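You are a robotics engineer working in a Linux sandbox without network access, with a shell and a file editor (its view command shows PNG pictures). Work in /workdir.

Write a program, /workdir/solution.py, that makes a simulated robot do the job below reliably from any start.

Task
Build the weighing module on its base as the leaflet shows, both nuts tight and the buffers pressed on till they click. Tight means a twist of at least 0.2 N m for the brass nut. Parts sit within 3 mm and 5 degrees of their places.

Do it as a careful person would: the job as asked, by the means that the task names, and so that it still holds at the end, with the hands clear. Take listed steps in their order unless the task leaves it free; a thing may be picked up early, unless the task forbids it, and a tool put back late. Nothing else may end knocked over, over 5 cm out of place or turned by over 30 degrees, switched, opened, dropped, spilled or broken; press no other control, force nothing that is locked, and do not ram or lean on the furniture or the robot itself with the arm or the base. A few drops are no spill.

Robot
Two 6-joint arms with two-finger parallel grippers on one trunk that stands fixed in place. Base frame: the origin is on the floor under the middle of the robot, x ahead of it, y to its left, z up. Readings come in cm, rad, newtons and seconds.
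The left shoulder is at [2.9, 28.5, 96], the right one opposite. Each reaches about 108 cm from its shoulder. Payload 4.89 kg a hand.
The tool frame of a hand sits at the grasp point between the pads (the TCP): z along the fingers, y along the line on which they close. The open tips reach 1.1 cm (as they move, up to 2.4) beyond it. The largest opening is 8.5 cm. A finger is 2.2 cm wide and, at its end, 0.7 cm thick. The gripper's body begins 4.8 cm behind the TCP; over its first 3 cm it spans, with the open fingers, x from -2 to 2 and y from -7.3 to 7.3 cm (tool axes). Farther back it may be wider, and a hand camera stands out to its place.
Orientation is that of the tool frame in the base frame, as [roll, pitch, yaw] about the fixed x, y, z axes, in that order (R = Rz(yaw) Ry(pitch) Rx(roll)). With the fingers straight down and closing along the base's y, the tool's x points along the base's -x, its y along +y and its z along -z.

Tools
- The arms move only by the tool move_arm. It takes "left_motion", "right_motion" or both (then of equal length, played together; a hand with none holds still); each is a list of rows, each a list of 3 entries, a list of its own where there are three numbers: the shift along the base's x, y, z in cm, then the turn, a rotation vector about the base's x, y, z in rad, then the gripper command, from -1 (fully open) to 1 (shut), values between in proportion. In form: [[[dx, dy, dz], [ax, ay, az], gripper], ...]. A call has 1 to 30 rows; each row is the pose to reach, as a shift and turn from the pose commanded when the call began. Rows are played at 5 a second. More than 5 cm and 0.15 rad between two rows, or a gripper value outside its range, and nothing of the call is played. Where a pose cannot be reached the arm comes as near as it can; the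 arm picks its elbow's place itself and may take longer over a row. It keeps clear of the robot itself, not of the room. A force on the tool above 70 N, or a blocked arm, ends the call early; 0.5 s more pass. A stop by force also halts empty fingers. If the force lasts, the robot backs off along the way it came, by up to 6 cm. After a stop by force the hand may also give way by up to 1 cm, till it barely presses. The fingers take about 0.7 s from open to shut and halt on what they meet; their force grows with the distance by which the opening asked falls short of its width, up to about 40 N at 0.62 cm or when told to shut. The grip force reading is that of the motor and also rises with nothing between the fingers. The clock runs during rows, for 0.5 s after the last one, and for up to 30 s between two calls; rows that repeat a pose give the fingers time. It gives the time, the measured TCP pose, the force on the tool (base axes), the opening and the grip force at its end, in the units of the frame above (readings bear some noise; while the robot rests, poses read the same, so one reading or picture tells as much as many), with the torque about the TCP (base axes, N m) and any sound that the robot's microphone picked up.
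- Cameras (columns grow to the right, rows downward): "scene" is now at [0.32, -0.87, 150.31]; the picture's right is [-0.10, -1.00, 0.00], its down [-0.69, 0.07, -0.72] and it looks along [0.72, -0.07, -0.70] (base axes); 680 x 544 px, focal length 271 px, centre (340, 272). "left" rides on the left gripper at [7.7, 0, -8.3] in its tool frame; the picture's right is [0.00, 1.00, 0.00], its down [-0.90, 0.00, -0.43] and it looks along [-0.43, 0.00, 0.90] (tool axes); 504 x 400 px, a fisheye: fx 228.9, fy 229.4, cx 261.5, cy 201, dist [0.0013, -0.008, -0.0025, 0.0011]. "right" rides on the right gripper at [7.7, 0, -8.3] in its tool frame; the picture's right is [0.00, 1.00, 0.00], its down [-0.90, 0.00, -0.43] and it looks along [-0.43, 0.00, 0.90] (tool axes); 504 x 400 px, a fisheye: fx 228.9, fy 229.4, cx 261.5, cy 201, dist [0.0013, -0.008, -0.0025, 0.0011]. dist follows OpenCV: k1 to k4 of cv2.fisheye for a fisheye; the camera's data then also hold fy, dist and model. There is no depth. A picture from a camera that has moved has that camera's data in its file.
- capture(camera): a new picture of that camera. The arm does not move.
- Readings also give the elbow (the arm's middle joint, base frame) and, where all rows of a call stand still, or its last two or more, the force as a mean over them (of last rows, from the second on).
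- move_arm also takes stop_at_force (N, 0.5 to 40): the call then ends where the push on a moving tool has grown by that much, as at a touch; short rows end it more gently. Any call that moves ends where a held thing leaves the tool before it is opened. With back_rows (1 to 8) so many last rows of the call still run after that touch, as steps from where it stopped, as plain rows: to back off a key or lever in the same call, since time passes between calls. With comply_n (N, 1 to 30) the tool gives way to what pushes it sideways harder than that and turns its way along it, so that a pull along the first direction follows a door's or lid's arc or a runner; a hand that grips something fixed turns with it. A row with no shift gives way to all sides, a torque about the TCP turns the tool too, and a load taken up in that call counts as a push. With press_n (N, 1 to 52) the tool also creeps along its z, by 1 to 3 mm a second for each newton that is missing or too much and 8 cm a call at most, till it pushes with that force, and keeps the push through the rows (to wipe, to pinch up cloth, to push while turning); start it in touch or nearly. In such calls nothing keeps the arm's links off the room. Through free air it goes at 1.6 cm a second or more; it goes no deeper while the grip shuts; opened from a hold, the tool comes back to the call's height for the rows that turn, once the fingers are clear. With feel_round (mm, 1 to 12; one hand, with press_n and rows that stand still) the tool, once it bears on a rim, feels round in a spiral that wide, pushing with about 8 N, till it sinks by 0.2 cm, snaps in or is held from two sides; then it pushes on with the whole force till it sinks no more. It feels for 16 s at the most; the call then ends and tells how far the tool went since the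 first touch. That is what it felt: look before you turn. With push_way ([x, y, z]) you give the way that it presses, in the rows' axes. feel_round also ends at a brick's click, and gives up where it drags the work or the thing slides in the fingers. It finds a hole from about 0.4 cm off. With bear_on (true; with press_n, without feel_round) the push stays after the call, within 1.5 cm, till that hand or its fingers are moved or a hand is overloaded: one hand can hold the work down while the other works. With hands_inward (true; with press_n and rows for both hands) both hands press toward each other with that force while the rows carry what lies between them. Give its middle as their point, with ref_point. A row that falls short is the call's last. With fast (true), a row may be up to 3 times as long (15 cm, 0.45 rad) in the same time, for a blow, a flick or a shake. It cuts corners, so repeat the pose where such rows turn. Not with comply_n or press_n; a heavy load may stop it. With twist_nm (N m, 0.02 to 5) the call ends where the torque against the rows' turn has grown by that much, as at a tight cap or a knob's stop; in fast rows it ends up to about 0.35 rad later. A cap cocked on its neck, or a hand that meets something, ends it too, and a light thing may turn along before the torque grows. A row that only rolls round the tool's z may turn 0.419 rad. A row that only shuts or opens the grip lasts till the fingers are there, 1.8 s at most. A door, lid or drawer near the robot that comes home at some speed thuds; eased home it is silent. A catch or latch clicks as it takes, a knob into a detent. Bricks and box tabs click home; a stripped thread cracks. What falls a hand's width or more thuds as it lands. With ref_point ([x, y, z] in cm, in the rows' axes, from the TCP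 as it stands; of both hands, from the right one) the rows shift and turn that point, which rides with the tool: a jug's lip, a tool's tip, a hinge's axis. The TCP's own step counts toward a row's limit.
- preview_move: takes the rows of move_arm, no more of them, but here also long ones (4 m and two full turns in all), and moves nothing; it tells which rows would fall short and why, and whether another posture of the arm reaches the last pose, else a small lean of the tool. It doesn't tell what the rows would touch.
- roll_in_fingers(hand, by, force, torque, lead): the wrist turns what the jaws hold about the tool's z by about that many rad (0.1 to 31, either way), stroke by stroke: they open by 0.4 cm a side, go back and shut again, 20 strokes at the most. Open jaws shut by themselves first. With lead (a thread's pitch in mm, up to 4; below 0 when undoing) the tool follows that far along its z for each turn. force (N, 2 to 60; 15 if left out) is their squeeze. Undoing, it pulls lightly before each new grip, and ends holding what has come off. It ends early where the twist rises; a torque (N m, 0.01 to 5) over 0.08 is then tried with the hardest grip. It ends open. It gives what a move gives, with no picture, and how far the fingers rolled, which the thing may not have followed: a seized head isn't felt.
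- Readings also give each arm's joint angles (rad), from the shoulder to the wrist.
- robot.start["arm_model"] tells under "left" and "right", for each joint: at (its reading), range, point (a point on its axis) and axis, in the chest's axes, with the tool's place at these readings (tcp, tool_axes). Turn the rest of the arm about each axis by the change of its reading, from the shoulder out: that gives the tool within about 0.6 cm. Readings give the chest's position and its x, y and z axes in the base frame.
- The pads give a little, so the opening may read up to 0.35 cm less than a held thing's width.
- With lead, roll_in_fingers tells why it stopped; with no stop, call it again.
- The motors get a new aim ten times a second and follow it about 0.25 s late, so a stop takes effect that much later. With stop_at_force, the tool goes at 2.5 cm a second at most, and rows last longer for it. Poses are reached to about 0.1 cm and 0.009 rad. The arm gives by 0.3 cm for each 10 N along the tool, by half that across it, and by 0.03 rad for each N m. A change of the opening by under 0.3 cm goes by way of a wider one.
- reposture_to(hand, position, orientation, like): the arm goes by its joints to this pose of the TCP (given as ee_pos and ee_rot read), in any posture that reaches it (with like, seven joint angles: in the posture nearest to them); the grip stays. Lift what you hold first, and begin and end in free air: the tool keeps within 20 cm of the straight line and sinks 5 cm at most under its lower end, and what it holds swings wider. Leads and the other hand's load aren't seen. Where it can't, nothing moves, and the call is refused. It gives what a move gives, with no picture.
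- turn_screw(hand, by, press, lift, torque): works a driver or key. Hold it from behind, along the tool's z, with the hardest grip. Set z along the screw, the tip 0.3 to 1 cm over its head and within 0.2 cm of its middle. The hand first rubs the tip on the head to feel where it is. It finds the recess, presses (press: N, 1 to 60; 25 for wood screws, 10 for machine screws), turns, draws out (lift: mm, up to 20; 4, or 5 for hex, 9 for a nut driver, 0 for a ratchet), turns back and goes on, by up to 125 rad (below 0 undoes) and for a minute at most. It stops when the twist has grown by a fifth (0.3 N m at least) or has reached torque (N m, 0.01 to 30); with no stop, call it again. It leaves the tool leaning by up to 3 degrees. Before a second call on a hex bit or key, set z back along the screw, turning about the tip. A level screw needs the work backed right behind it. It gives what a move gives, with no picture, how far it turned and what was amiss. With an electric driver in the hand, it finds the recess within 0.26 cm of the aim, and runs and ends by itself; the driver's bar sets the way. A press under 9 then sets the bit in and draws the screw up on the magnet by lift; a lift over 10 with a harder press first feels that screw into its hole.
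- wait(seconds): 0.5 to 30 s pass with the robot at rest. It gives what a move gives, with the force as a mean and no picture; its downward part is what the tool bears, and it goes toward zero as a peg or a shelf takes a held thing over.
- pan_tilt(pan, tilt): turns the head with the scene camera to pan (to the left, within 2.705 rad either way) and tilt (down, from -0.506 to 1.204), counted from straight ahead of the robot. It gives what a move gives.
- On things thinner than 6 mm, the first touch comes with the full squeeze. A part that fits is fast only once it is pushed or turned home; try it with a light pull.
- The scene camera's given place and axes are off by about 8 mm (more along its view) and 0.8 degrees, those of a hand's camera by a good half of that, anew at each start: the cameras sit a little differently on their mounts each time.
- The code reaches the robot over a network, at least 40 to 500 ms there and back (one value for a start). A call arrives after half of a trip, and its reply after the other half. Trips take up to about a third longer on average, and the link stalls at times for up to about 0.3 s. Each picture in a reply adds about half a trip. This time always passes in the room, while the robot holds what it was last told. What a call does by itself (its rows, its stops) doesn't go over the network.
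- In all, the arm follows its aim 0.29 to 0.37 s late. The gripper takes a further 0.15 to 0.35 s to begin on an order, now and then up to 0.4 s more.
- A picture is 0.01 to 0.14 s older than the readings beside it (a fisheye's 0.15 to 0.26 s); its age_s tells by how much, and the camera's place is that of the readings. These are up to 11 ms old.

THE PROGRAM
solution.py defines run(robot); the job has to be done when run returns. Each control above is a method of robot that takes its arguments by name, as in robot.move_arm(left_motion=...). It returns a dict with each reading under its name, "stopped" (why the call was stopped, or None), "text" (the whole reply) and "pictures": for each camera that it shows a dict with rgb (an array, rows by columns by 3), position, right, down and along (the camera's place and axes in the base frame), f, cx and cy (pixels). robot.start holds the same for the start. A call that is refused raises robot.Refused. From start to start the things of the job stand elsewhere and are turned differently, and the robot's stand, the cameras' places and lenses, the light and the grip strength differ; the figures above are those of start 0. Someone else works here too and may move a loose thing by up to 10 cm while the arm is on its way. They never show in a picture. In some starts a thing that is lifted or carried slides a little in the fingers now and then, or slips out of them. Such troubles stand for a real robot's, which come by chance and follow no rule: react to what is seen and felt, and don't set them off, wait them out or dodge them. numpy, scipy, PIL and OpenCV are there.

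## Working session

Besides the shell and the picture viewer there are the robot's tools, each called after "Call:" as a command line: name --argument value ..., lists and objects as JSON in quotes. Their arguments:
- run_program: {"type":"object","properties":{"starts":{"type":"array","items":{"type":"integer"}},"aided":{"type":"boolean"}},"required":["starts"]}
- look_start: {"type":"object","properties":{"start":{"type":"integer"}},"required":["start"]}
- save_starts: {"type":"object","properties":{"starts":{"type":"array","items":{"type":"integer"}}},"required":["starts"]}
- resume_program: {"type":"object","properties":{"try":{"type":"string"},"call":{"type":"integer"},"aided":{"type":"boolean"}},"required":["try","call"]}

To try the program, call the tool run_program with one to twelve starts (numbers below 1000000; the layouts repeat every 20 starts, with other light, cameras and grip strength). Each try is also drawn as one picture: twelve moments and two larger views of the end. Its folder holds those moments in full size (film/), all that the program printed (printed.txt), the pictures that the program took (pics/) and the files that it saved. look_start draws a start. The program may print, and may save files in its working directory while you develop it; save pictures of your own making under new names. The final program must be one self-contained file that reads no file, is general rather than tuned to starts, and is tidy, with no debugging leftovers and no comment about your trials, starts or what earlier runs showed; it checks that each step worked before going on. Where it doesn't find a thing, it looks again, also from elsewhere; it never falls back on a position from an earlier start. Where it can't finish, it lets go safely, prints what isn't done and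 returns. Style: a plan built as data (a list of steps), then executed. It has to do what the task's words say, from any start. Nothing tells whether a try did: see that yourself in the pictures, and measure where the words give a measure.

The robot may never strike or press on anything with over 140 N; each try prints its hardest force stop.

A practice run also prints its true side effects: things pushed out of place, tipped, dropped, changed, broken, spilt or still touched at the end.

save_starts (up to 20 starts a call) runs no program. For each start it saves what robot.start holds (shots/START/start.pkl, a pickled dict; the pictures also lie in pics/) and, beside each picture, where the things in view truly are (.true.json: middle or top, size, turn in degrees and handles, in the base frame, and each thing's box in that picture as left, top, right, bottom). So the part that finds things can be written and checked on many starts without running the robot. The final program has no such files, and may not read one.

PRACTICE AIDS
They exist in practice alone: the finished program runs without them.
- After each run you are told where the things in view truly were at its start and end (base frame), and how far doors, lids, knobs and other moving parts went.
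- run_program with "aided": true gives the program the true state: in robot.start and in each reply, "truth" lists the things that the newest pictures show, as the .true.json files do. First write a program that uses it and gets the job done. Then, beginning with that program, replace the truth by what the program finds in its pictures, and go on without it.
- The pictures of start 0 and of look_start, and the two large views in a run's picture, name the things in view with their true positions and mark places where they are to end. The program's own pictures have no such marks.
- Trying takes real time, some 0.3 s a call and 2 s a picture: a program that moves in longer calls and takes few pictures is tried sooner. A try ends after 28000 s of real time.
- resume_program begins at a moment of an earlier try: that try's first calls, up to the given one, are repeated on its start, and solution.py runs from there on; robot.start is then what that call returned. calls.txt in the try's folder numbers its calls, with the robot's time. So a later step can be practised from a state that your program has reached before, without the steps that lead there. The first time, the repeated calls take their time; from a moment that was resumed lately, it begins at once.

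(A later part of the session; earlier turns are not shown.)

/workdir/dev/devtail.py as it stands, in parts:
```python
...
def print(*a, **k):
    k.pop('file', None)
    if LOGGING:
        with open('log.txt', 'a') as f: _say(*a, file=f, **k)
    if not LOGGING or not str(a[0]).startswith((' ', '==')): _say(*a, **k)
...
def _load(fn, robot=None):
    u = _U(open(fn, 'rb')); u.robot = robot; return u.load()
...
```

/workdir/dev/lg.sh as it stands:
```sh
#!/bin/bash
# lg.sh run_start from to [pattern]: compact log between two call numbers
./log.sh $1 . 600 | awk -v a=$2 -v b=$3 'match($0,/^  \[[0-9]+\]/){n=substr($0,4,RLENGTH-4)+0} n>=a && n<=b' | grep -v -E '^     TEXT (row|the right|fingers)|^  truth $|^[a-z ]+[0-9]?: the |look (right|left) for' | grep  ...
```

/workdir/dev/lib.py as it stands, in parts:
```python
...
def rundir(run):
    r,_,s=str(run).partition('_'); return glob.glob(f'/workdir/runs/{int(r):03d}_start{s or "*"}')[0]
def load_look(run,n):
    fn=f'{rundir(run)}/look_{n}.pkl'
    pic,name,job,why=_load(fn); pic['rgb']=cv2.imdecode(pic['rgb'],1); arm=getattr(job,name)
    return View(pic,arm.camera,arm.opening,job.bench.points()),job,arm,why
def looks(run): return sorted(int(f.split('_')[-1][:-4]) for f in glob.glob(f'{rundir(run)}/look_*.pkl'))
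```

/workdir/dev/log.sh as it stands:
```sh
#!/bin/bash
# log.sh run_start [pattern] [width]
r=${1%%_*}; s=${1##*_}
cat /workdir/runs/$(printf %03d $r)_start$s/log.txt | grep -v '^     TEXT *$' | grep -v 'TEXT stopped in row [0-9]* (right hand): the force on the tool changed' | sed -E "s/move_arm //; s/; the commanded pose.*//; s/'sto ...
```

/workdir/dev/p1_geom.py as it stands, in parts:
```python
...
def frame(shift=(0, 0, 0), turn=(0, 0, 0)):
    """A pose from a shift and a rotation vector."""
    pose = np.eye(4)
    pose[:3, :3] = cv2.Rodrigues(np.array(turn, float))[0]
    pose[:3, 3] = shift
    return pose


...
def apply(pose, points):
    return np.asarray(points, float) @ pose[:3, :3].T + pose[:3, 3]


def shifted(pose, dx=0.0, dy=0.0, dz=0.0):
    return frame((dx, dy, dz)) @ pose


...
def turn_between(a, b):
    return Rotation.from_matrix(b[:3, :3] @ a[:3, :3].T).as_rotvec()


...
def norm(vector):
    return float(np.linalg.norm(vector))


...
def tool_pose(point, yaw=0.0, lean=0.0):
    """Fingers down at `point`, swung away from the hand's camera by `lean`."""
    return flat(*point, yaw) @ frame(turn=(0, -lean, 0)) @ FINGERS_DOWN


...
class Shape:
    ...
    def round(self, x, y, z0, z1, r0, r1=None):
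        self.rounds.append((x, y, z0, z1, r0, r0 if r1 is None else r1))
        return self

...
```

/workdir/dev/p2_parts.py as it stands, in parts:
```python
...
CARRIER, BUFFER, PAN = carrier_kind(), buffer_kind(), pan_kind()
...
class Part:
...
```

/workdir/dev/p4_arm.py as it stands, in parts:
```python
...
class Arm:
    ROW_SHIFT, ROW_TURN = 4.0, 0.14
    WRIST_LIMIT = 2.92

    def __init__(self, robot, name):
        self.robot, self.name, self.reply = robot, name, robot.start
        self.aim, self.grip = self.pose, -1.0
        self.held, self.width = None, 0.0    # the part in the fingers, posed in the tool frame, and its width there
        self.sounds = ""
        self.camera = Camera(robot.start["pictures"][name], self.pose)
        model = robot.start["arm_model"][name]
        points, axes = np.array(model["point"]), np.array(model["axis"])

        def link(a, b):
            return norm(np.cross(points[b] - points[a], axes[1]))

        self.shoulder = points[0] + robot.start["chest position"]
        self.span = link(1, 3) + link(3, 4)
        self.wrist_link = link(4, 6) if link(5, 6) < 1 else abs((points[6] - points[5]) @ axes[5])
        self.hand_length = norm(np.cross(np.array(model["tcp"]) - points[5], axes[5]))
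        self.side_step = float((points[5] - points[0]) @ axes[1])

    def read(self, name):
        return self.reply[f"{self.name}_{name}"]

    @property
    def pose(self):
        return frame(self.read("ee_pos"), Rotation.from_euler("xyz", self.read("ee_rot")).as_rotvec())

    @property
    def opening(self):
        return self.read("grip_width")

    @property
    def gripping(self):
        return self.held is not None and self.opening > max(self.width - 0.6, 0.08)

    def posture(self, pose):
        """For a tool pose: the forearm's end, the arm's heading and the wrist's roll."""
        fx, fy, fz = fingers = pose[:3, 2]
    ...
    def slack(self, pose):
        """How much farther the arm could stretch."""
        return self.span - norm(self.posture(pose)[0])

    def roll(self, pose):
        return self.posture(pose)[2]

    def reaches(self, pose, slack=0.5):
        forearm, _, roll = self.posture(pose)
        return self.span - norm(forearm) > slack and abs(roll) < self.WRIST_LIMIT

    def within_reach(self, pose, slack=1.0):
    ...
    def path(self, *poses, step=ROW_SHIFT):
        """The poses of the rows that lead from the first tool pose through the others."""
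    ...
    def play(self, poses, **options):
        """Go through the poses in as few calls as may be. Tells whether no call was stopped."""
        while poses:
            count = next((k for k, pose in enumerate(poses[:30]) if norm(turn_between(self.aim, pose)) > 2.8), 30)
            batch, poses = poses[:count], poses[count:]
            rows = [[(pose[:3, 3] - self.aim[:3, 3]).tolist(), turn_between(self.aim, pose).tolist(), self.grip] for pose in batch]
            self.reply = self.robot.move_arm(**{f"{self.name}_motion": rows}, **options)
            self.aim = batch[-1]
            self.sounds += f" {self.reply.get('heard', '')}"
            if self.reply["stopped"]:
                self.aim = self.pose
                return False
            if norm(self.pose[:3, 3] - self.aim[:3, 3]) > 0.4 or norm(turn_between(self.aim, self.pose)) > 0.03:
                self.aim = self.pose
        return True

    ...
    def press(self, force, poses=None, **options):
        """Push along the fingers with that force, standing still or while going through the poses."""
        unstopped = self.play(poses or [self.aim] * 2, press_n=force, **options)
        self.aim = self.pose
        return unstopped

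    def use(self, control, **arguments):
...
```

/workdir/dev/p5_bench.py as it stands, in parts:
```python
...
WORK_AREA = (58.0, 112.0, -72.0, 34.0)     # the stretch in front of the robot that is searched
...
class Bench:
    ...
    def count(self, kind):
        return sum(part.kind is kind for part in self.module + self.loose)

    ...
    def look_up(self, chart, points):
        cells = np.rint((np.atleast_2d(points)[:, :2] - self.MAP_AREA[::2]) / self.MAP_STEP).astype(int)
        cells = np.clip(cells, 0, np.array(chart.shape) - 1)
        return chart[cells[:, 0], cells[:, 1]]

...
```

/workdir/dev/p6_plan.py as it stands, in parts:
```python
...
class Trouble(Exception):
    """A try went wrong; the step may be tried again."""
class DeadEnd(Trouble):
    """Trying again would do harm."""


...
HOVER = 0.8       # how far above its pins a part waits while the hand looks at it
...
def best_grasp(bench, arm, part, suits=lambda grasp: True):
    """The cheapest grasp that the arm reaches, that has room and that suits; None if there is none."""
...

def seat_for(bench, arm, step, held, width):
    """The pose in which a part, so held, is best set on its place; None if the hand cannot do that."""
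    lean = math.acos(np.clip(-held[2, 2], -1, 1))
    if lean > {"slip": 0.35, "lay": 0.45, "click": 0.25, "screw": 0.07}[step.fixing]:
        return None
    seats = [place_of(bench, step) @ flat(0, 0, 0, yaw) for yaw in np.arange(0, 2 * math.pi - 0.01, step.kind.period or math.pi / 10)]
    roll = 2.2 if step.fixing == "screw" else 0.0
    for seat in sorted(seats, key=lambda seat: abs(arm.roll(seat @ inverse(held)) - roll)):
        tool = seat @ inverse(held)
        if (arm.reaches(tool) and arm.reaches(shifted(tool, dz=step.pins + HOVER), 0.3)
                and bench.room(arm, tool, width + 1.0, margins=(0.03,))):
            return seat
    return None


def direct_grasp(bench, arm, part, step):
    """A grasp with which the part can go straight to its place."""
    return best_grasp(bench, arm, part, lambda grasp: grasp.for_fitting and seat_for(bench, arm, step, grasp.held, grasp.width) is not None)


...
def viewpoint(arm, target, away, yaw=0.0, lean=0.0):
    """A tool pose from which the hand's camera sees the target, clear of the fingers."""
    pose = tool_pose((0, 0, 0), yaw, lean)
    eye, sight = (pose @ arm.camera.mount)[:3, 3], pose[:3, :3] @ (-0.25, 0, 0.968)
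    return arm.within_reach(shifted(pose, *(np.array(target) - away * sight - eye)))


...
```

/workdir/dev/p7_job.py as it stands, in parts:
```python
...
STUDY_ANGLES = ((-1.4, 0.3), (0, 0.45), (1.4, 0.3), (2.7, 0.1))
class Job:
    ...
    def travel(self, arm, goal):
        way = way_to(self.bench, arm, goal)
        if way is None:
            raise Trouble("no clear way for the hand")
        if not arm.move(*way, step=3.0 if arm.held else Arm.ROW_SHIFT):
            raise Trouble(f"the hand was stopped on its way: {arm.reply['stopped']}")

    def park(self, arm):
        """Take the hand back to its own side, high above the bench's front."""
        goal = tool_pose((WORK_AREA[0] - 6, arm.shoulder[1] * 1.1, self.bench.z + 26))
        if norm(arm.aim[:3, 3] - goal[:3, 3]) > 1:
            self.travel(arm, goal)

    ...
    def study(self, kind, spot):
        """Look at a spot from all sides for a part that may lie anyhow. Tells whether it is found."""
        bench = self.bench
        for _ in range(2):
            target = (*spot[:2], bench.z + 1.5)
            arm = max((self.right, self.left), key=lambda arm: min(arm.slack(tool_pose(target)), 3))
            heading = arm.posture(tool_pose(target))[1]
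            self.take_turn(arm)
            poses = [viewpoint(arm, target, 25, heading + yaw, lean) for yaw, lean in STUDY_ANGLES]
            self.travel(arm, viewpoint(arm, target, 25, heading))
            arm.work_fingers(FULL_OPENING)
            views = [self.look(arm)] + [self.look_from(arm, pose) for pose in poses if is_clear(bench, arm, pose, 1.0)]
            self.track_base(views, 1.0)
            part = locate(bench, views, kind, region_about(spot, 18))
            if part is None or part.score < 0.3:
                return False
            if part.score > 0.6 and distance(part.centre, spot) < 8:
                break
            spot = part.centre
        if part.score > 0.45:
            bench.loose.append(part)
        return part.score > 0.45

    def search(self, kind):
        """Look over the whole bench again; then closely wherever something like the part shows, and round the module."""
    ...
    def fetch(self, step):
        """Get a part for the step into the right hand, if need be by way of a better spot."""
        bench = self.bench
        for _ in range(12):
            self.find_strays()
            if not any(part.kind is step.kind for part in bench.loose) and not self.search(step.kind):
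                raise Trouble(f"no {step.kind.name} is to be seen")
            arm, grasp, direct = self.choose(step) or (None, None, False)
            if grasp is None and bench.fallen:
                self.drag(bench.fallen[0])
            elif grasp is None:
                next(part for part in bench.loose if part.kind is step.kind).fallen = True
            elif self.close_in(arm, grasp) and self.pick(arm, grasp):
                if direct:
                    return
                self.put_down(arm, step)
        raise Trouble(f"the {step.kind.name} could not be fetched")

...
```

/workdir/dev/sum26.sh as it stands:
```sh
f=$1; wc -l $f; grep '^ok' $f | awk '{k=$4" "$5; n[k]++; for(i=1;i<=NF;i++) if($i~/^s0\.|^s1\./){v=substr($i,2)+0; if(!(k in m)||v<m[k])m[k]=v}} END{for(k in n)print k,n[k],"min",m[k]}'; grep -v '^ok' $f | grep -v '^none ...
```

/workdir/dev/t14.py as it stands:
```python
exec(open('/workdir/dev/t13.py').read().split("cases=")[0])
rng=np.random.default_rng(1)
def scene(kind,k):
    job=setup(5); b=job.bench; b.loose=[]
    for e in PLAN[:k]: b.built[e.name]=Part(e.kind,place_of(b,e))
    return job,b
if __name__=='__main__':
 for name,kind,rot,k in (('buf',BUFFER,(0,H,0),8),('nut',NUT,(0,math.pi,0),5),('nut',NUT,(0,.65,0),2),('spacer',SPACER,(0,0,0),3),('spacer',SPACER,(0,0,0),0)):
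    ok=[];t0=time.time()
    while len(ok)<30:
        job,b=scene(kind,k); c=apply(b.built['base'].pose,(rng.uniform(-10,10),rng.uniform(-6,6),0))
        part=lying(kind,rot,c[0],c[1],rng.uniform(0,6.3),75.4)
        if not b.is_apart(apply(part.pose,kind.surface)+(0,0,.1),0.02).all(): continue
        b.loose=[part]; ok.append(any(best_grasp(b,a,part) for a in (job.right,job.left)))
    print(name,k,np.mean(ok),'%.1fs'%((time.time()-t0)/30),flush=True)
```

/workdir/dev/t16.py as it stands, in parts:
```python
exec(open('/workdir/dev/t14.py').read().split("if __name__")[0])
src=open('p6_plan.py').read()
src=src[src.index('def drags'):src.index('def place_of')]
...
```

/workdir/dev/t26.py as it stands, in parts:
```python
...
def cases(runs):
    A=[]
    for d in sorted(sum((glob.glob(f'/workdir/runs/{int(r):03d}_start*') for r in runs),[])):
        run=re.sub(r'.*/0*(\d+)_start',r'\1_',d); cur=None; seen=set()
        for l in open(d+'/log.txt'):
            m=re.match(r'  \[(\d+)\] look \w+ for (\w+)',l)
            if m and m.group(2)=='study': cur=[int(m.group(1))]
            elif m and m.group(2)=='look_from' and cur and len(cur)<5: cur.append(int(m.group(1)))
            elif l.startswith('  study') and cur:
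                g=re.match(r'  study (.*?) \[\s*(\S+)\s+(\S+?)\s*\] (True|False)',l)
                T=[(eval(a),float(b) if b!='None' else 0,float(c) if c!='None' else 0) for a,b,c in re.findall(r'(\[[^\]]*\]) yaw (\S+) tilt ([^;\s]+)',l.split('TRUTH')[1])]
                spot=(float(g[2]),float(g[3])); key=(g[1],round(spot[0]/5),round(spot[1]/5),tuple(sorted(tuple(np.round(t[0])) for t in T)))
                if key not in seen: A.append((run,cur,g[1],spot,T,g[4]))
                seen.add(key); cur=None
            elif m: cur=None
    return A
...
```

```bash
cd /workdir/dev
diff <(cat bak20/p*.py) <(cat p*.py) | grep -c '^[<>]'; cat t15.py | head -60; cat t4.py | head -50
```

```text
50
exec(open('/workdir/dev/t14.py').read().split("if __name__")[0])
for name,kind,rot,k,N in (('buf',BUFFER,(0,H,0),8,24),('nut',NUT,(0,math.pi,0),5,12),('spacer',SPACER,(0,0,0),3,8)):
    res=[];t0=time.time()
    while len(res)<N:
        job,b=scene(kind,k); c=apply(b.built['base'].pose,(rng.uniform(-10,10),rng.uniform(-6,6),0))
        part=lying(kind,rot,c[0],c[1],rng.uniform(0,6.3),75.4)
        if not b.is_apart(apply(part.pose,kind.surface)+(0,0,.1),0.02,[p for p in b.module if p.kind is CARRIER]).all(): continue
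        b.loose=[part]; out=''
        for it in range(4):
            if best_grasp(b,job.right,part): out+='G'; break
            S=list(drags(b,job.right,part,.25)) or list(drags(b,job.right,part,0)) or list(drags(b,job.right,part,-.3))
            if not S: out+='X%s'%apply(inverse(b.built['base'].pose),part.centre)[:2].round(1); break
            w,first,sh=max(S,key=lambda o:o[0]); out+='n%.1f/%.1f '%(norm(sh),math.acos(min(1,-first[2,2]))); part.pose=shifted(part.pose,*sh)
            if not b.built['base'].covers(part.centre): part.pose=shifted(part.pose,dz=74-apply(part.pose,kind.surface)[:,2].min()); 
        res.append(out)
    print(name,k,' | '.join(res),'%.1fs'%((time.time()-t0)/N),flush=True)
exec(open('/workdir/dev/lib.py').read())
from layouts import layout
BASES={1:(85.2,-11),6:(85.2,-16),9:(85.2,-16),10:(85.2,-11),11:(85.2,-16),12:(90.2,-11),13:(90.2,-21),14:(85.2,-16),16:(85.2,-11)}
def setup(s):
    class R: start=pickle.load(open(f'/workdir/shots/{s}/start.pkl','rb'))
    job=Job(R); b=job.bench
    for t in layout(s):
        if t['name']=='module base': BASES[s]=t['centre'][:2]
        if t['name'] in _KINDS: b.loose.append(Part(_KINDS[t['name']],flat(*t['centre'][:2],74,np.radians(t['yaw']))))
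    bx,by=BASES[s]; b.built['base']=Part(BASE,flat(bx,by,74,-math.pi/2))
    P=grid_points(*b.MAP_AREA,74,b.MAP_STEP)
    b.to_edge=np.maximum(0,np.minimum(P[...,0]-(bx-25),by+38-P[...,1]))
    b.to_clutter=np.maximum(0,P[...,1]+65+(by+11)*0); b.to_tall=np.hypot(np.maximum(0,bx+18-P[...,0]),np.maximum(0,np.abs(P[...,1]-by)-21))
    return job
if __name__=='__main__':
  for s in map(int,sys.argv[1:]) if sys.argv[1:] else range(20):
    job=setup(s); b=job.bench; out=[]; t0=time.time()
    for st in PLAN:
        try:
            for k in range(5):
                arm,g,direct=job.choose(st); b.loose.remove(g.part)
                lean=math.acos(min(1,-g.tool[2,2]))
                if direct:
                    seat=seat_for(b,arm,st,g.held,g.width); b.built[st.name]=Part(st.kind,seat); out.append(f'{st.kind.name.split()[-1][:3]}{lean:.1f}'); break
                arm.held=Part(g.part.kind,g.held); arm.aim=g.tool; arm.width=g.width
                sp=free_spot(b,arm,job.right,st if st.kind is g.part.kind else LAST_STEP[g.part.kind]); arm.held=None
                if sp is None: raise Trouble('no spot')
                out.append(f'[{arm.name[0]}{lean:.1f} w{g.width}>{sp[0,3]:.0f},{sp[1,3]:.0f}]'); b.loose.append(Part(g.part.kind,sp))
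        except Trouble as e:
            out.append(f'FAIL({st.name}: {e})'); b.built[st.name]=Part(st.kind,place_of(b,st))
    print(s,' '.join(out),'%.0fs'%(time.time()-t0))
```

```bash
cd /workdir/dev; python - <<'E'
def sub(fn,*pairs):
    s=open(fn).read()
    for a,b in pairs:
        assert s.count(a)==1,(fn,a,s.count(a)); s=s.replace(a,b)
    open(fn,'w').write(s)
sub('p4_arm.py',
('''    WRIST_LIMIT = 2.92
''','''    WRIST_LIMIT = 2.92
    REST_AHEAD, REST_ASIDE = 52.0, 46.0    # where a hand waits while the other works
'''),
('''        self.span = link(1, 3)''','''        self.side = math.copysign(1, self.shoulder[1])
        self.span = link(1, 3)'''),
('''        """How much farther the arm could stretch."""
        return self.span - norm(self.posture(pose)[0])
''','''        """How much farther the arm could stretch, or bring its wrist toward the waiting hand."""
        x, y = pose[:2, 3] - self.hand_length * pose[:2, 2]
        apart = 0.5 * (x - self.REST_AHEAD) + 0.87 * (self.side * y + self.REST_ASIDE)
        return min(self.span - norm(self.posture(pose)[0]), apart - 22)
'''),
('''        forearm, _, roll = self.posture(pose)
        return self.span - norm(forearm) > slack and abs(roll) < self.WRIST_LIMIT
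''','''        return self.slack(pose) > slack and abs(self.roll(pose)) < self.WRIST_LIMIT
'''),
('''Tells whether no call was stopped."""''','''Tells whether the hand got through them."""'''),
('''            if self.reply["stopped"]:
                self.aim = self.pose
                return False
            if norm(self.pose[:3, 3] - self.aim[:3, 3]) > 0.4 or norm(turn_between(self.aim, self.pose)) > 0.03:
                self.aim = self.pose
''','''            short = norm(self.pose[:3, 3] - self.aim[:3, 3])
            if self.reply["stopped"] or short > 2.5:
                self.aim = self.pose
                return False
            if short > 0.4 or norm(turn_between(self.aim, self.pose)) > 0.03:
                self.aim = self.pose
                poses = poses and self.path(self.aim, poses[0]) + poses[1:]
'''),
('''        unstopped = self.play(poses or [self.aim] * 2, press_n=force, **options)
        self.aim = self.pose
        return unstopped
''','''        self.play(poses or [self.aim] * 2, press_n=force, **options)
        self.aim = self.pose
'''))
sub('p6_plan.py',
('def seat_for(bench, arm, step, held, width):','def seat_for(bench, arm, step, held, width, spare=0.0):'),
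('(arm.reaches(tool) and arm.reaches(shifted(tool, dz=step.pins + HOVER), 0.3)','(arm.reaches(tool, 0.5 + spare) and arm.reaches(shifted(tool, dz=step.pins + HOVER), 0.3 + spare)'),
('''    """A grasp with which the part can go straight to its place."""
    return best_grasp(bench, arm, part, lambda grasp: grasp.for_fitting and seat_for(bench, arm, step, grasp.held, grasp.width) is not None)
''','''    """A grasp with which the part can go straight to its place; if may be, with reach to spare for its swinging between the pads."""
    def with_spare(spare):
        return best_grasp(bench, arm, part, lambda grasp: grasp.for_fitting
                          and seat_for(bench, arm, step, grasp.held, grasp.width, spare) is not None)

    grasp = with_spare(0.0)
    return grasp and step.fixing == "slip" and with_spare(2.0) or grasp
'''))
sub('p7_job.py',
('tool_pose((WORK_AREA[0] - 6, arm.shoulder[1] * 1.1, self.bench.z + 26))','tool_pose((Arm.REST_AHEAD, arm.side * Arm.REST_ASIDE, self.bench.z + 26))'),
('''raise Trouble(f"the hand was stopped on its way: {arm.reply['stopped']}")''','''raise Trouble(f"the hand was stopped on its way: {arm.reply['stopped'] or 'it fell short'}")'''),
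('''            poses = [viewpoint(arm, target, 25, heading + yaw, lean) for yaw, lean in STUDY_ANGLES]
            self.travel(arm, viewpoint(arm, target, 25, heading))
''','''            poses = [viewpoint(arm, target, away, heading + yaw, lean) for yaw, lean in STUDY_ANGLES]
            self.travel(arm, viewpoint(arm, target, away, heading))
'''),
('''        bench = self.bench
        for _ in range(2):
            target =''','''        bench, away = self.bench, 30 if kind is PAN else 25
        for _ in range(2):
            target ='''),
('''        if part.score > 0.45:
            bench.loose.append(part)
        return part.score > 0.45
''','''        among_other_things = bench.look_up(bench.to_clutter, part.centre)[0] < 2.5
        if part.score < (0.72 if among_other_things else 0.48):
            return False
        bench.loose.append(part)
        return True
'''),
('''and not self.search(step.kind):
                raise Trouble(f"no''','''and not any(self.search(step.kind) for _ in range(2)):
                raise DeadEnd(f"no'''))
sub('p6_plan.py',('"""Trying again would do harm."""','"""Trying again would do harm, or no good."""'))
E
cat > t32.py <<'E'
exec(open("lib.py").read())
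job=load_look('20_28',276)[1]; b=job.bench
print('false nut: to_clutter',b.look_up(b.to_clutter,np.array([78.1,-69.9])),'base', [b.look_up(b.to_clutter,apply(b.built['base'].pose,(x,y,0)))[0].round(1) for x,y in((0,0),(10,0),(-10,0),(0,6),(0,-6),(0,9),(12,8))])
import re
for d in sorted(glob.glob('/workdir/runs/020_start*')):
    run=re.sub(r'.*/0*(\d+)_start',r'\1_',d); b=load_look(run,[n for n in looks(run) if n>45][0])[1].bench
    print(run,[b.look_up(b.to_clutter,apply(b.built['base'].pose,(x,y,0)))[0].round(1).item() for x,y in((0,0),(10,0),(-10,0),(0,6),(0,-6),(0,9),(12,8))])
E
python t32.py; python t4.py 2>&1 | cut -c1-220
```

```text
false nut: to_clutter [0.] base [np.float32(19.5), np.float32(19.5), np.float32(19.5), np.float32(13.5), np.float32(25.5), np.float32(10.5), np.float32(11.5)]
20_25 [20.0, 19.5, 19.5, 14.0, 26.0, 11.0, 11.5]
20_28 [19.5, 19.5, 19.5, 13.5, 25.5, 10.5, 11.5]
20_29 [19.0, 19.0, 18.0, 13.0, 25.0, 10.0, 11.0]
20_30 [19.5, 19.5, 19.5, 13.5, 25.5, 10.5, 11.5]
20_31 [19.5, 20.0, 19.299999237060547, 13.5, 25.5, 10.5, 12.0]
20_32 [34.900001525878906, 41.20000076293945, 26.299999237060547, 37.900001525878906, 33.70000076293945, 39.70000076293945, 38.5]
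20_33 [18.0, 20.799999237060547, 17.5, 12.0, 24.0, 9.0, 15.899999618530273]
20_34 [18.0, 18.0, 17.5, 12.0, 24.0, 9.0, 10.0]
20_35 [19.5, 20.0, 19.5, 13.5, 25.5, 10.5, 12.0]
20_36 [18.5, 19.0, 18.5, 12.5, 24.5, 9.5, 11.0]
20_37 [19.5, 19.5, 20.0, 13.5, 25.5, 10.5, 11.5]
20_38 [19.700000762939453, 19.299999237060547, 19.5, 13.699999809265137, 25.700000762939453, 10.699999809265137, 11.5]
0 blo0.0 cel0.1 nut0.0 blo0.3 [l0.0 w1.6>80,8] car0.0 nut0.0 buf0.0 buf0.0 buf0.0 [l0.2 w1.78>83,3] buf0.0 pan0.0 3s
1 blo0.0 cel0.0 nut0.0 blo0.0 [l0.0 w3.0>80,8] car0.0 [r0.1 w2.65>96,-44] nut0.0 buf0.0 buf0.0 buf0.0 buf0.0 pan0.0 7s
2 blo0.0 cel0.0 nut0.0 blo0.0 [l0.0 w3.0>80,8] car0.0 [r0.2 w2.65>86,-27] nut0.0 buf0.0 buf0.0 buf0.0 buf0.0 pan0.0 4s
3 [r0.3 w1.78>96,-30] blo0.0 cel0.0 nut0.0 [l0.0 w3.0>73,3] blo0.0 car0.0 [r0.1 w2.65>90,-32] nut0.0 buf0.0 buf0.0 buf0.0 buf0.0 pan0.0 5s
4 blo0.0 cel0.0 nut0.0 [l0.1 w3.0>83,6] blo0.0 [l0.0 w3.0>80,8] car0.0 nut0.0 buf0.0 buf0.0 buf0.0 buf0.0 pan0.0 4s
5 blo0.0 cel0.0 nut0.0 blo0.3 [l0.0 w3.0>80,8] car0.0 nut0.0 buf0.0 buf0.0 buf0.0 buf0.0 pan0.0 3s
6 blo0.0 cel0.0 nut0.0 blo0.0 [l0.0 w3.0>83,3] car0.0 nut0.0 buf0.0 buf0.0 buf0.0 buf0.1 pan0.0 4s
7 blo0.0 cel0.0 nut0.0 blo0.0 [l0.0 w3.0>80,8] car0.0 [r0.2 w2.65>86,-27] nut0.0 buf0.0 buf0.0 buf0.0 buf0.0 pan0.0 4s
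8 blo0.0 cel0.0 nut0.0 blo0.0 car0.2 nut0.0 buf0.0 buf0.0 buf0.2 [r0.3 w1.78>86,-2] buf0.0 pan0.0 3s
9 blo0.0 cel0.0 nut0.0 [l0.0 w3.0>80,8] blo0.0 [l0.0 w3.0>83,6] car0.0 nut0.0 buf0.0 buf0.0 buf0.0 buf0.0 pan0.0 4s
10 [l0.0 w3.0>80,8] blo0.0 cel0.0 nut0.0 [r0.4 w3.0>83,6] blo0.0 [l0.0 w3.0>80,8] car0.0 nut0.0 buf0.0 buf0.0 buf0.0 buf0.0 pan0.0 4s
11 blo0.2 cel0.0 nut0.0 [r0.4 w3.0>73,-12] blo0.0 car0.0 nut0.0 buf0.0 buf0.0 buf0.0 buf0.0 pan0.0 4s
12 blo0.1 cel0.3 nut0.0 blo0.2 [l0.2 w3.0>83,6] car0.0 nut0.0 buf0.0 buf0.0 buf0.2 [r0.4 w1.78>96,-30] buf0.0 pan0.0 4s
13 blo0.0 cel0.0 nut0.0 blo0.0 [l0.4 w3.0>86,-2] car0.0 nut0.0 buf0.0 buf0.0 buf0.0 [r0.4 w1.78>96,-37] buf0.0 pan0.0 4s
14 blo0.0 cel0.0 nut0.0 blo0.0 car0.3 nut0.0 buf0.0 buf0.0 buf0.0 buf0.0 pan0.0 3s
15 blo0.0 cel0.0 nut0.0 [r0.6 w3.0>83,6] blo0.0 [l0.0 w3.0>80,8] car0.0 nut0.0 buf0.0 buf0.0 buf0.0 buf0.0 pan0.0 4s
16 blo0.0 cel0.0 nut0.0 [r0.4 w3.0>83,6] blo0.0 [l0.0 w3.0>80,8] car0.0 nut0.0 buf0.0 buf0.0 buf0.0 buf0.0 pan0.0 4s
17 blo0.2 cel0.0 nut0.0 blo0.2 [l0.4 w3.0>80,8] car0.0 nut0.0 buf0.0 buf0.0 buf0.0 buf0.0 pan0.0 3s
18 blo0.3 cel0.0 nut0.0 [l0.3 w3.0>83,6] blo0.0 [l0.0 w3.0>80,8] car0.0 nut0.0 buf0.0 buf0.0 buf0.0 buf0.0 pan0.0 4s
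19 blo0.0 cel0.0 nut0.0 blo0.0 [l0.0 w3.0>80,8] car0.0 [r0.3 w2.65>93,-27] nut0.0 buf0.0 buf0.0 buf0.0 buf0.0 pan0.0 4s
```

```bash
cd /workdir/dev; sed -i 's/with_spare(2.0)/with_spare(1.0)/; s/{"slip": 0.35, /{"slip": 0.4, /' p6_plan.py; python t4.py 12 13 | cut -c1-200; ./log.sh 20_32 'FORCED|base moved|Trouble|^==|inspect|dragged|choose' 170 | grep -v line_up | head -40
```

```text
12 blo0.1 cel0.2 nut0.0 blo0.2 [l0.2 w3.0>83,6] car0.0 nut0.0 buf0.0 buf0.0 buf0.2 [r0.4 w1.78>96,-30] buf0.0 pan0.0 4s
13 blo0.0 cel0.0 nut0.0 blo0.0 [l0.4 w3.0>86,-2] car0.0 nut0.0 buf0.0 buf0.0 buf0.0 [r0.4 w1.78>96,-37] buf0.0 pan0.0 4s
== lower spacer (checkpoint 40)
  choose right direct spacer block (75.96,-9.73,74.01) yaw 95.9 tilt 0.0 cost 0.41 lean 0.05 w 3.0 open 4.8
  [64] look right for inspect
  inspect lower spacer err (-0.01,0.01,0.14) yaw -0.2 tilt 0.0 score 0.92 in base frame (-6.11,0.01,1.40) yaw -0.2 tilt 0.0 world (90.21,-4.87,75.41) yaw -90.3 tilt 0.0
== load cell (checkpoint 66)
  choose right direct load cell (74.32,18.05,74.01) yaw 142.3 tilt 0.0 cost 1.61 lean 0.10 w 3.0 open 4.8
== load cell (checkpoint 77)
  choose right direct load cell (78.09,-6.91,74.01) yaw -89.8 tilt 0.0 cost 1.41 lean 0.05 w 3.0 open 4.8
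== load cell (checkpoint 97)
  choose right direct load cell (78.15,-6.95,74.01) yaw -90.2 tilt 0.0 cost 1.41 lean 0.05 w 3.0 open 4.8
!! Trouble in travel at call 114: the hand was stopped on its way: row 9: the held thing left the tool
== load cell (checkpoint 114)
  choose right direct load cell (78.60,-6.93,74.01) yaw -95.0 tilt 0.0 cost 1.90 lean 0.05 w 3.0 open 4.8
  [157] look right for inspect
  inspect load cell err (-0.05,0.00,0.14) yaw 0.1 tilt 2.0 score 0.79 in base frame (-2.05,0.00,2.40) yaw 0.1 tilt 0.0 world (90.20,-8.93,76.41) yaw -90.0 tilt 0.0
== lower nut (checkpoint 159)
  choose right direct brass nut (73.41,-29.31,74.01) yaw -0.0 tilt 0.0 cost 0.20 lean 0.05 w 2.65 open 4.5
  FORCED DROP brass nut (82.13,-15.20,80.80) yaw 87.9 tilt 12.0 in base [ 4.2 -8.   6.8]
== lower nut (checkpoint 171)
  choose left MOVE brass nut (78.71,-12.67,75.39) yaw 135.1 tilt 89.4 cost 3.24 lean 0.55 w 2.65 open 4.5
  choose right direct brass nut (78.05,-11.92,74.01) yaw -90.0 tilt 0.0 cost 0.21 lean 0.05 w 2.65 open 4.5
  [273] look right for inspect
  base moved (-0.09,-0.38,0.00) yaw 2.1 tilt 0.0
  inspect lower nut err (-0.00,0.00,0.12) yaw -0.0 tilt 0.0 score 0.91 in base frame (-7.20,0.00,4.60) yaw -0.0 tilt 0.0 world (89.54,-3.70,78.61) yaw -88.0 tilt 0.0
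== upper spacer (checkpoint 275)
  choose right direct spacer block (84.55,11.43,74.01) yaw 1.0 tilt 0.0 cost 0.87 lean 0.20 w 3.0 open 4.8
  [296] look right for inspect
  inspect upper spacer err (0.05,-0.11,0.07) yaw -0.1 tilt 0.0 score 0.88 in base frame (2.10,-0.09,4.60) yaw 0.0 tilt 0.0 world (89.78,-12.99,78.61) yaw -88.0 tilt 0.0
== carrier (checkpoint 298)
  choose left MOVE pan carrier (98.23,17.82,74.01) yaw 133.5 tilt 0.0 cost 0.91 lean 0.20 w 3.0 open 4.8
  choose right direct pan carrier (80.60,8.06,74.01) yaw -179.8 tilt 0.0 cost 0.07 lean 0.00 w 3.0 open 4.8
  [337] look right for inspect
  inspect carrier err (-0.01,-0.01,0.08) yaw -0.2 tilt 0.9 score 0.90 in base frame (3.13,0.01,5.60) yaw -0.0 tilt 0.0 world (89.92,-14.03,79.61) yaw -88.0 tilt 0.0
== upper nut (checkpoint 339)
  choose right direct brass nut (75.05,-20.81,74.01) yaw -0.0 tilt 0.0 cost 0.02 lean 0.00 w 2.65 open 4.5
  FORCED DROP brass nut (86.06,-16.29,85.27) yaw 90.5 tilt 10.9 in base [ 5.3 -3.9 11.3]
== upper nut (checkpoint 352)
  choose None
  dragged brass nut [ 87.2 -16.2  76.3] -> [ 80.4 -12.6  76.3]
  choose None
```

```bash
cd /workdir/dev; ./lg.sh 20_32 243 275 . 250 | grep -v 'truth' | cut -c1-260
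```

```text
  [243] t872 r [89.79,-3.72,81.28] r[-3.134,-0.056,-1.283] F=[11.8,4.5,0.4] M=[-0.07,0.08,0.07] w=2.6  
  [244] t874 r [89.79,-3.72,81.28] r[-3.133,-0.056,-1.313] F=[10.0,4.9,-0.1] M=[-0.06,0.15,0.03] w=2.6  
  [245] t875 r [89.79,-3.72,81.27] r[-3.133,-0.056,-1.34] F=[11.3,5.3,0.0] M=[-0.08,0.15,0.02] w=2.6  
  [246] t876 r [89.79,-3.72,81.27] r[-3.131,-0.054,-1.372] F=[10.7,5.8,-0.4] M=[-0.04,0.15,0.06] w=2.6  
  [247] t878 r [89.78,-3.73,81.27] r[-3.129,-0.054,-1.4] F=[10.5,5.5,0.6] M=[-0.03,0.15,0.02] w=2.6  
  [248] t879 r [89.78,-3.73,81.27] r[-3.127,-0.052,-1.431] F=[11.6,5.3,0.6] M=[-0.04,0.14,0.04] w=2.6  
  [249] t880 r [89.78,-3.73,81.27] r[-3.126,-0.051,-1.466] F=[10.4,7.2,0.3] M=[-0.05,0.12,0.01] w=2.6  
  [250] t882 r [89.78,-3.73,81.26] r[-3.124,-0.05,-1.492] F=[10.3,4.0,-1.0] M=[0.06,0.26,0.02] w=2.6  
  [251] t883 r [89.78,-3.73,81.26] r[-3.124,-0.051,-1.522] F=[11.0,6.3,0.4] M=[-0.08,0.2,0.04] w=2.6  
  [252] t884 r [89.78,-3.73,81.26] r[-3.122,-0.049,-1.553] F=[6.4,6.5,0.2] M=[-0.09,0.13,0.05] w=2.6  
  [253] t=947.9 roll_in_fingers r n=0 {'hand': 'right','by': 31,'lead': 1.0,'torque': 0.3} [89.67,-3.62,81.26] r[-3.138,-0.065,-1.23] F=[1.3,0.42,-0.13] M=[-0.02,0.0,0.03] w=3.88  {'fingers rolled': 7.191,'strokes': 8}
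  [254] t949 r [89.65,-3.63,81.27] r[-3.138,-0.065,-1.23] F=[-0.36,-0.05,0.19] M=[0.0,0.05,-0.02] w=2.58  
  [255] t951 r [89.65,-3.63,81.27] r[-3.138,-0.063,-1.257] F=[5.1,2.5,0.5] M=[-0.05,0.08,0.04] w=2.58  
  [256] t952 r [89.65,-3.63,81.26] r[-3.136,-0.063,-1.292] F=[7.2,3.7,0.1] M=[-0.02,0.09,0.07] w=2.58  
  [257] t953 r [89.65,-3.63,81.26] r[-3.135,-0.063,-1.318] F=[5.8,2.5,-0.6] M=[-0.04,0.08,0.07] w=2.58  
  [258] t955 r [89.65,-3.63,81.26] r[-3.131,-0.063,-1.351] F=[7.9,3.8,-0.5] M=[-0.12,0.14,0.04] w=2.58  
  [259] t956 r [89.65,-3.63,81.26] r[-3.129,-0.061,-1.383] F=[6.5,3.8,-0.6] M=[-0.06,0.07,0.02] w=2.58  
  [260] t957 r [89.65,-3.63,81.25] r[-3.128,-0.061,-1.408] F=[6.5,2.8,0.3] M=[-0.04,0.09,0.06] w=2.58  
  [261] t959 r [89.66,-3.63,81.25] r[-3.128,-0.059,-1.438] F=[7.4,2.9,0.8] M=[-0.03,0.12,0.04] w=2.58  
  [262] t960 r [89.66,-3.64,81.25] r[-3.126,-0.058,-1.473] F=[4.2,4.9,0.0] M=[-0.01,0.06,0.03] w=2.58  
  [263] t961 r [89.66,-3.64,81.25] r[-3.124,-0.056,-1.499] F=[6.5,3.2,0.8] M=[-0.03,0.1,0.03] w=2.58  
  [264] t963 r [89.66,-3.64,81.25] r[-3.122,-0.056,-1.529] F=[8.7,3.3,-0.1] M=[-0.05,0.13,0.08] w=2.58  
  [265] t964 r [89.66,-3.64,81.24] r[-3.119,-0.054,-1.564] F=[2.9,1.7,0.6] M=[-0.05,0.09,0.0] w=2.58  
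  [266] t966 r [89.67,-3.64,81.24] r[-3.119,-0.054,-1.59] F=[2.2,2.6,0.8] M=[-0.06,0.12,0.01] w=2.58  
  [267] t=1028.0 roll_in_fingers r n=0 {'hand': 'right','by': 31,'lead': 1.0,'torque': 0.3} [89.47,-3.64,81.08] r[3.137,-0.063,-1.052] F=[-0.14,-0.11,-0.07] M=[0.0,0.0,0.0] w=4.01 the twist at the wrist rose to the torque asked for {'fingers rolled':
  [268] t1030 r [89.47,-3.64,81.08] r[3.137,-0.063,-1.052] F=[-0.52,-0.35,0.22] M=[0.16,-0.03,-0.03] w=2.57  
  [269] t1031 r [89.46,-3.63,81.08] r[3.138,-0.063,-1.077] F=[2.8,0.5,-0.5] M=[-0.06,-0.09,0.34] w=2.57  
  fitted,off home [-0.739  0.14  -0.403] [-0.01  -0.006 -0.761]
  [270] t1033 r [89.46,-3.63,81.08] r[3.138,-0.063,-1.08] F=[-0.12,-0.1,0.04] M=[-0.03,0.0,-0.01] w=3.87  
  [271] t1035 r [89.43,-3.62,82.57] r[3.138,-0.063,-1.089] F=[0.13,-0.26,0.02] M=[0.01,0.0,-0.02] w=3.87  
  [272] t1037 r [88.91,-3.74,85.05] r[3.138,-0.063,-1.089] F=[-0.02,0.05,0.01] M=[0.01,0.0,0.02] w=3.87  
  [274] t1042 r [87.46,-4.67,89.37] r[3.138,0.0,-2.583] F=[0.01,0.21,-0.14] M=[0.01,-0.02,-0.01] w=3.87  
  base moved (-0.09,-0.38,0.00) yaw 2.1 tilt 0.0
  inspect lower nut err (-0.00,0.00,0.12) yaw -0.0 tilt 0.0 score 0.91 in base frame (-7.20,0.00,4.60) yaw -0.0 tilt 0.0 world (89.54,-3.70,78.61) yaw -88.0 tilt 0.0
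== upper spacer (checkpoint 275)
  choose right direct spacer block (84.55,11.43,74.01) yaw 1.0 tilt 0.0 cost 0.87 lean 0.20 w 3.0 open 4.8
```

```bash
cd /workdir/dev; ./lg.sh 20_32 226 241 . 330 | grep -v 'truth' | cut -c1-330; grep -A2 -E '^  \[(238|239|253|267)\]' /workdir/runs/020_start32/log.txt | grep TEXT | cut -c1-400; python - <<'E'
exec(open("lib.py").read())
job=_load(rundir('20_32')+'/ck_171.pkl'); a=job.right
print(a.span,a.hand_length,a.wrist_link,a.side_step,a.shoulder)
for z in (81.1,83,85):
    print([round(a.slack(tool_pose((90.2,-3.8,z),0.43,l)),2) for l in (0,0.02,0.05)])
print(job.left.slack(tool_pose((90.2,-3.8,81.1))))
E
```

```text
  [226] t782 r [89.92,-3.65,81.31] r[-3.136,-0.06,-1.118] F=[-1.46,-0.91,0.24] M=[-0.05,0.05,-0.02] w=2.61  
  [227] t783 r [89.93,-3.66,81.31] r[-3.135,-0.056,-1.154] F=[1.2,2.6,0.1] M=[-0.16,0.13,0.04] w=2.61  
  [228] t785 r [89.92,-3.65,81.31] r[-3.131,-0.059,-1.18] F=[7.9,2.1,-0.9] M=[-0.08,0.2,0.05] w=2.61  
  [229] t786 r [89.93,-3.66,81.31] r[-3.131,-0.058,-1.204] F=[3.3,0.9,-0.4] M=[-0.18,0.21,0.03] w=2.61  
  [230] t787 r [89.93,-3.65,81.31] r[-3.129,-0.06,-1.241] F=[5.6,3.3,0.6] M=[-0.04,0.2,0.03] w=2.61  
  [231] t789 r [89.93,-3.66,81.31] r[-3.129,-0.056,-1.267] F=[5.7,2.4,0.6] M=[-0.14,0.15,0.02] w=2.61  
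  [232] t790 r [89.93,-3.65,81.3] r[-3.128,-0.058,-1.297] F=[5.7,4.0,0.0] M=[-0.05,0.06,0.03] w=2.61  
  [233] t792 r [89.94,-3.66,81.3] r[-3.124,-0.054,-1.334] F=[7.3,4.6,-0.5] M=[0.0,0.24,0.0] w=2.61  
  [234] t793 r [89.93,-3.65,81.3] r[-3.122,-0.054,-1.358] F=[10.0,4.8,0.3] M=[-0.02,0.28,0.04] w=2.61  
  [235] t794 r [89.93,-3.65,81.3] r[-3.121,-0.056,-1.391] F=[10.3,6.2,0.0] M=[-0.06,0.32,-0.01] w=2.61  
  [236] t796 r [89.93,-3.65,81.3] r[-3.121,-0.056,-1.415] F=[10.2,4.8,-0.3] M=[-0.04,0.11,0.05] w=2.61  
  [237] t797 r [89.92,-3.65,81.3] r[-3.117,-0.052,-1.45] F=[7.9,2.2,-0.5] M=[-0.12,0.27,0.03] w=2.61  
  [238] t799 r [89.87,-3.66,81.3] r[-3.114,-0.053,-1.478] F=[5.7,3.6,0.1] M=[0.03,0.15,0.0] w=2.61  
  [239] t=866.7 roll_in_fingers r n=0 {'hand': 'right','by': 31,'lead': 1.0,'torque': 0.3} [89.79,-3.73,81.27] r[-3.138,-0.055,-1.197] F=[1.77,0.71,-0.63] M=[0.02,0.0,0.01] w=3.99  {'fingers rolled': 7.243,'strokes': 9}
  [240] t868 r [89.8,-3.72,81.28] r[-3.138,-0.055,-1.197] F=[-0.24,-0.03,0.17] M=[0.03,-0.02,0.04] w=2.6  
  [241] t870 r [89.8,-3.72,81.28] r[-3.138,-0.056,-1.223] F=[4.7,2.5,1.0] M=[-0.04,0.05,0.03] w=2.6  
     TEXT fingers rolled: 7.243 | strokes: 9
     TEXT fingers rolled: 7.191 | strokes: 8
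     TEXT fingers rolled: 4.485 | strokes: 9 | stopped: the twist at the wrist rose to the torque asked for
81.69377840546969 24.213257047129698 9.997653999999995 13.402428000000004 [  5.99 -42.01  96.02]Traceback (most recent call last):
  File "<stdin>", line 5, in <module>
  File "/workdir/dev/p4_arm.py", line 65, in slack
    apart = 0.5 * (x - self.REST_AHEAD) + 0.87 * (self.side * y + self.REST_ASIDE)
                                                  ^^^^^^^^^
AttributeError: 'Arm' object has no attribute 'side'
```

```bash
cd /workdir/dev; python - <<'E'
s=open('p4_arm.py').read()
s=s.replace("        self.side = math.copysign(1, self.shoulder[1])\n","")
s=s.replace('''    @property
    def pose(self):
        return frame(self.read("ee_pos")''','''    @property
    def side(self):
        return math.copysign(1, self.shoulder[1])

    @property
    def pose(self):
        return frame(self.read("ee_pos")''')
open('p4_arm.py','w').write(s)
E
./lg.sh 20_32 211 225 . 330 | grep -v 'truth' | cut -c1-300; for d in 019_start15 019_start16 020_start33 020_start32; do echo $d; grep -E 'TEXT fingers rolled' /workdir/runs/$d/log.txt | cut -c11-70 | tr '\n' ';'; echo; done;  python - <<'E'
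exec(open("lib.py").read())
job=_load(rundir('20_32')+'/ck_171.pkl'); a=job.right
for z in (81.1,83,85):
    print([round(a.slack(tool_pose((90.2,-3.8,z),0.43,l)),2) for l in (0,0.02,0.05)])
print(job.left.slack(tool_pose((90.2,-3.8,81.1))))
E
```

```text
  [211] t566 r {saf: 12} [78.2,-12.08,78.97] r[-3.136,-0.051,-2.829] F=[-0.04,-0.07,-0.21] M=[-0.04,0.0,0.0] w=2.69  
  pick True 2.69
== line_up lower nut (checkpoint 211)
  [212] t571 r [89.69,-4.16,84.4] r[-3.134,-0.045,-0.129] F=[0.0,-0.1,-0.5] M=[-0.02,-0.02,-0.01] w=2.69  
  [213] t573 r [90.17,-3.79,84.4] r[3.14,-0.051,-0.002] F=[-0.16,-0.38,-0.36] M=[0.0,-0.01,-0.01] w=2.69  
  hold moved [-0.013  0.014  0.006] [-0.    -0.001 -0.   ] agree 0.85 0.68 centre [90.17 -3.71 82.31]
  [215] t575 r [90.29,-3.79,83.18] r[3.141,-0.051,-0.319] F=[0.24,0.07,-0.34] M=[0.01,0.03,0.0] w=2.69  
  hold moved [ 0.005  0.006 -0.004] [-0.    -0.001 -0.   ] agree 0.88 0.68 centre [90.28 -3.73 81.1 ]
  [217] t577 r [90.21,-3.66,82.86] r[3.141,-0.051,-0.318] F=[0.14,0.23,-0.82] M=[-0.03,-0.01,0.02] w=2.69  
  [218] t580 r {saf: 6} [90.13,-3.82,82.06] r[3.14,-0.051,-0.318] F=[0.8,1.3,-0.1] M=[-0.03,-0.02,0.01] w=2.69 row 10: FORCE
  lower gap 0.58
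  [219] t582 r {'press_n': 5,'twist_nm': 0.15} [90.14,-3.79,82.05] r[-3.142,-0.052,-0.704] F=[-1.3,3.5,3.5] M=[-0.02,0.05,0.07] w=2.69  
  [220] t583 r {saf: 6} [90.15,-3.79,82.05] r[3.14,-0.051,-0.707] F=[-3.5,0.1,0.7] M=[0.03,0.1,0.0] w=2.69 row 3: FORCE
  [221] t585 r [90.24,-3.9,82.05] r[3.138,-0.051,-0.707] F=[-1.02,-0.1,0.16] M=[0.01,0.01,-0.04] w=3.68  
  [222] t587 r {saf: 6} [90.23,-3.89,81.88] r[3.14,-0.051,-0.707] F=[0.07,-0.2,0.03] M=[0.0,0.03,-0.01] w=3.68  
  [223] t=651.0 roll_in_fingers r n=0 {'hand': 'right','by': 31,'lead': 1.0,'torque': 0.3} [90.16,-3.78,81.61] r[3.142,-0.059,-0.879] F=[0.95,0.73,-0.06] M=[-0.01,0.0,0.0] w=4.0  {'fingers rolled': 5.061,'strokes': 10}
  [224] t=717.5 roll_in_fingers r n=0 {'hand': 'right','by': 31,'lead': 1.0,'torque': 0.3} [90.13,-3.8,81.43] r[-3.133,-0.058,-1.103] F=[0.9,0.48,-0.15] M=[0.02,0.04,0.03] w=4.0  {'fingers rolled': 7.749,'strokes': 9}
  [225] t=780.6 roll_in_fingers r n=0 {'hand': 'right','by': 31,'lead': 1.0,'torque': 0.3} [89.96,-3.63,81.3] r[-3.135,-0.059,-1.117] F=[0.68,0.1,-0.06] M=[0.0,0.04,0.0] w=3.87  {'fingers rolled': 5.812,'strokes': 8}
019_start15
fingers rolled: 15.708 | strokes: 6;fingers rolled: 15.708 | strokes: 6;fingers rolled: 1.85 | strokes: 3 | stopped: the twist at th;fingers rolled: 15.708 | strokes: 6;fingers rolled: 15.708 | strokes: 6;fingers rolled: 1.85 | strokes: 3 | stopped: the twist at th;
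019_start16
fingers rolled: 15.708 | strokes: 6;fingers rolled: 15.708 | strokes: 6;fingers rolled: 5.899 | strokes: 7 | stopped: the twist at t;fingers rolled: 0.14 | strokes: 2 | stopped: the twist at th;fingers rolled: 15.708 | strokes: 6;fingers rolled: 15.708 | strokes: 6;fingers rolled: 7.278 | strokes: 6;fingers rolled: 9.39 | strokes: 7;fingers rolled: 2.566 | strokes: 5 | stopped: the twist at t;fingers rolled: 2.583 | strokes: 6 | stopped: the twist at t;
020_start33
fingers rolled: 15.708 | strokes: 6;fingers rolled: 15.708 | strokes: 6;fingers rolled: 1.92 | strokes: 3 | stopped: the twist at th;
020_start32
fingers rolled: 5.061 | strokes: 10;fingers rolled: 7.749 | strokes: 9;fingers rolled: 5.812 | strokes: 8;fingers rolled: 7.243 | strokes: 9;fingers rolled: 7.191 | strokes: 8;fingers rolled: 4.485 | strokes: 9 | stopped: the twist at t;fingers rolled: 15.708 | strokes: 6;fingers rolled: 15.708 | strokes: 6;fingers rolled: 1.85 | strokes: 3 | stopped: the twist at th;
[-0.33, 0.17, 0.93]
[-0.57, -0.06, 0.7]
[-0.87, -0.35, 0.41]
-3.7197891362982034
```

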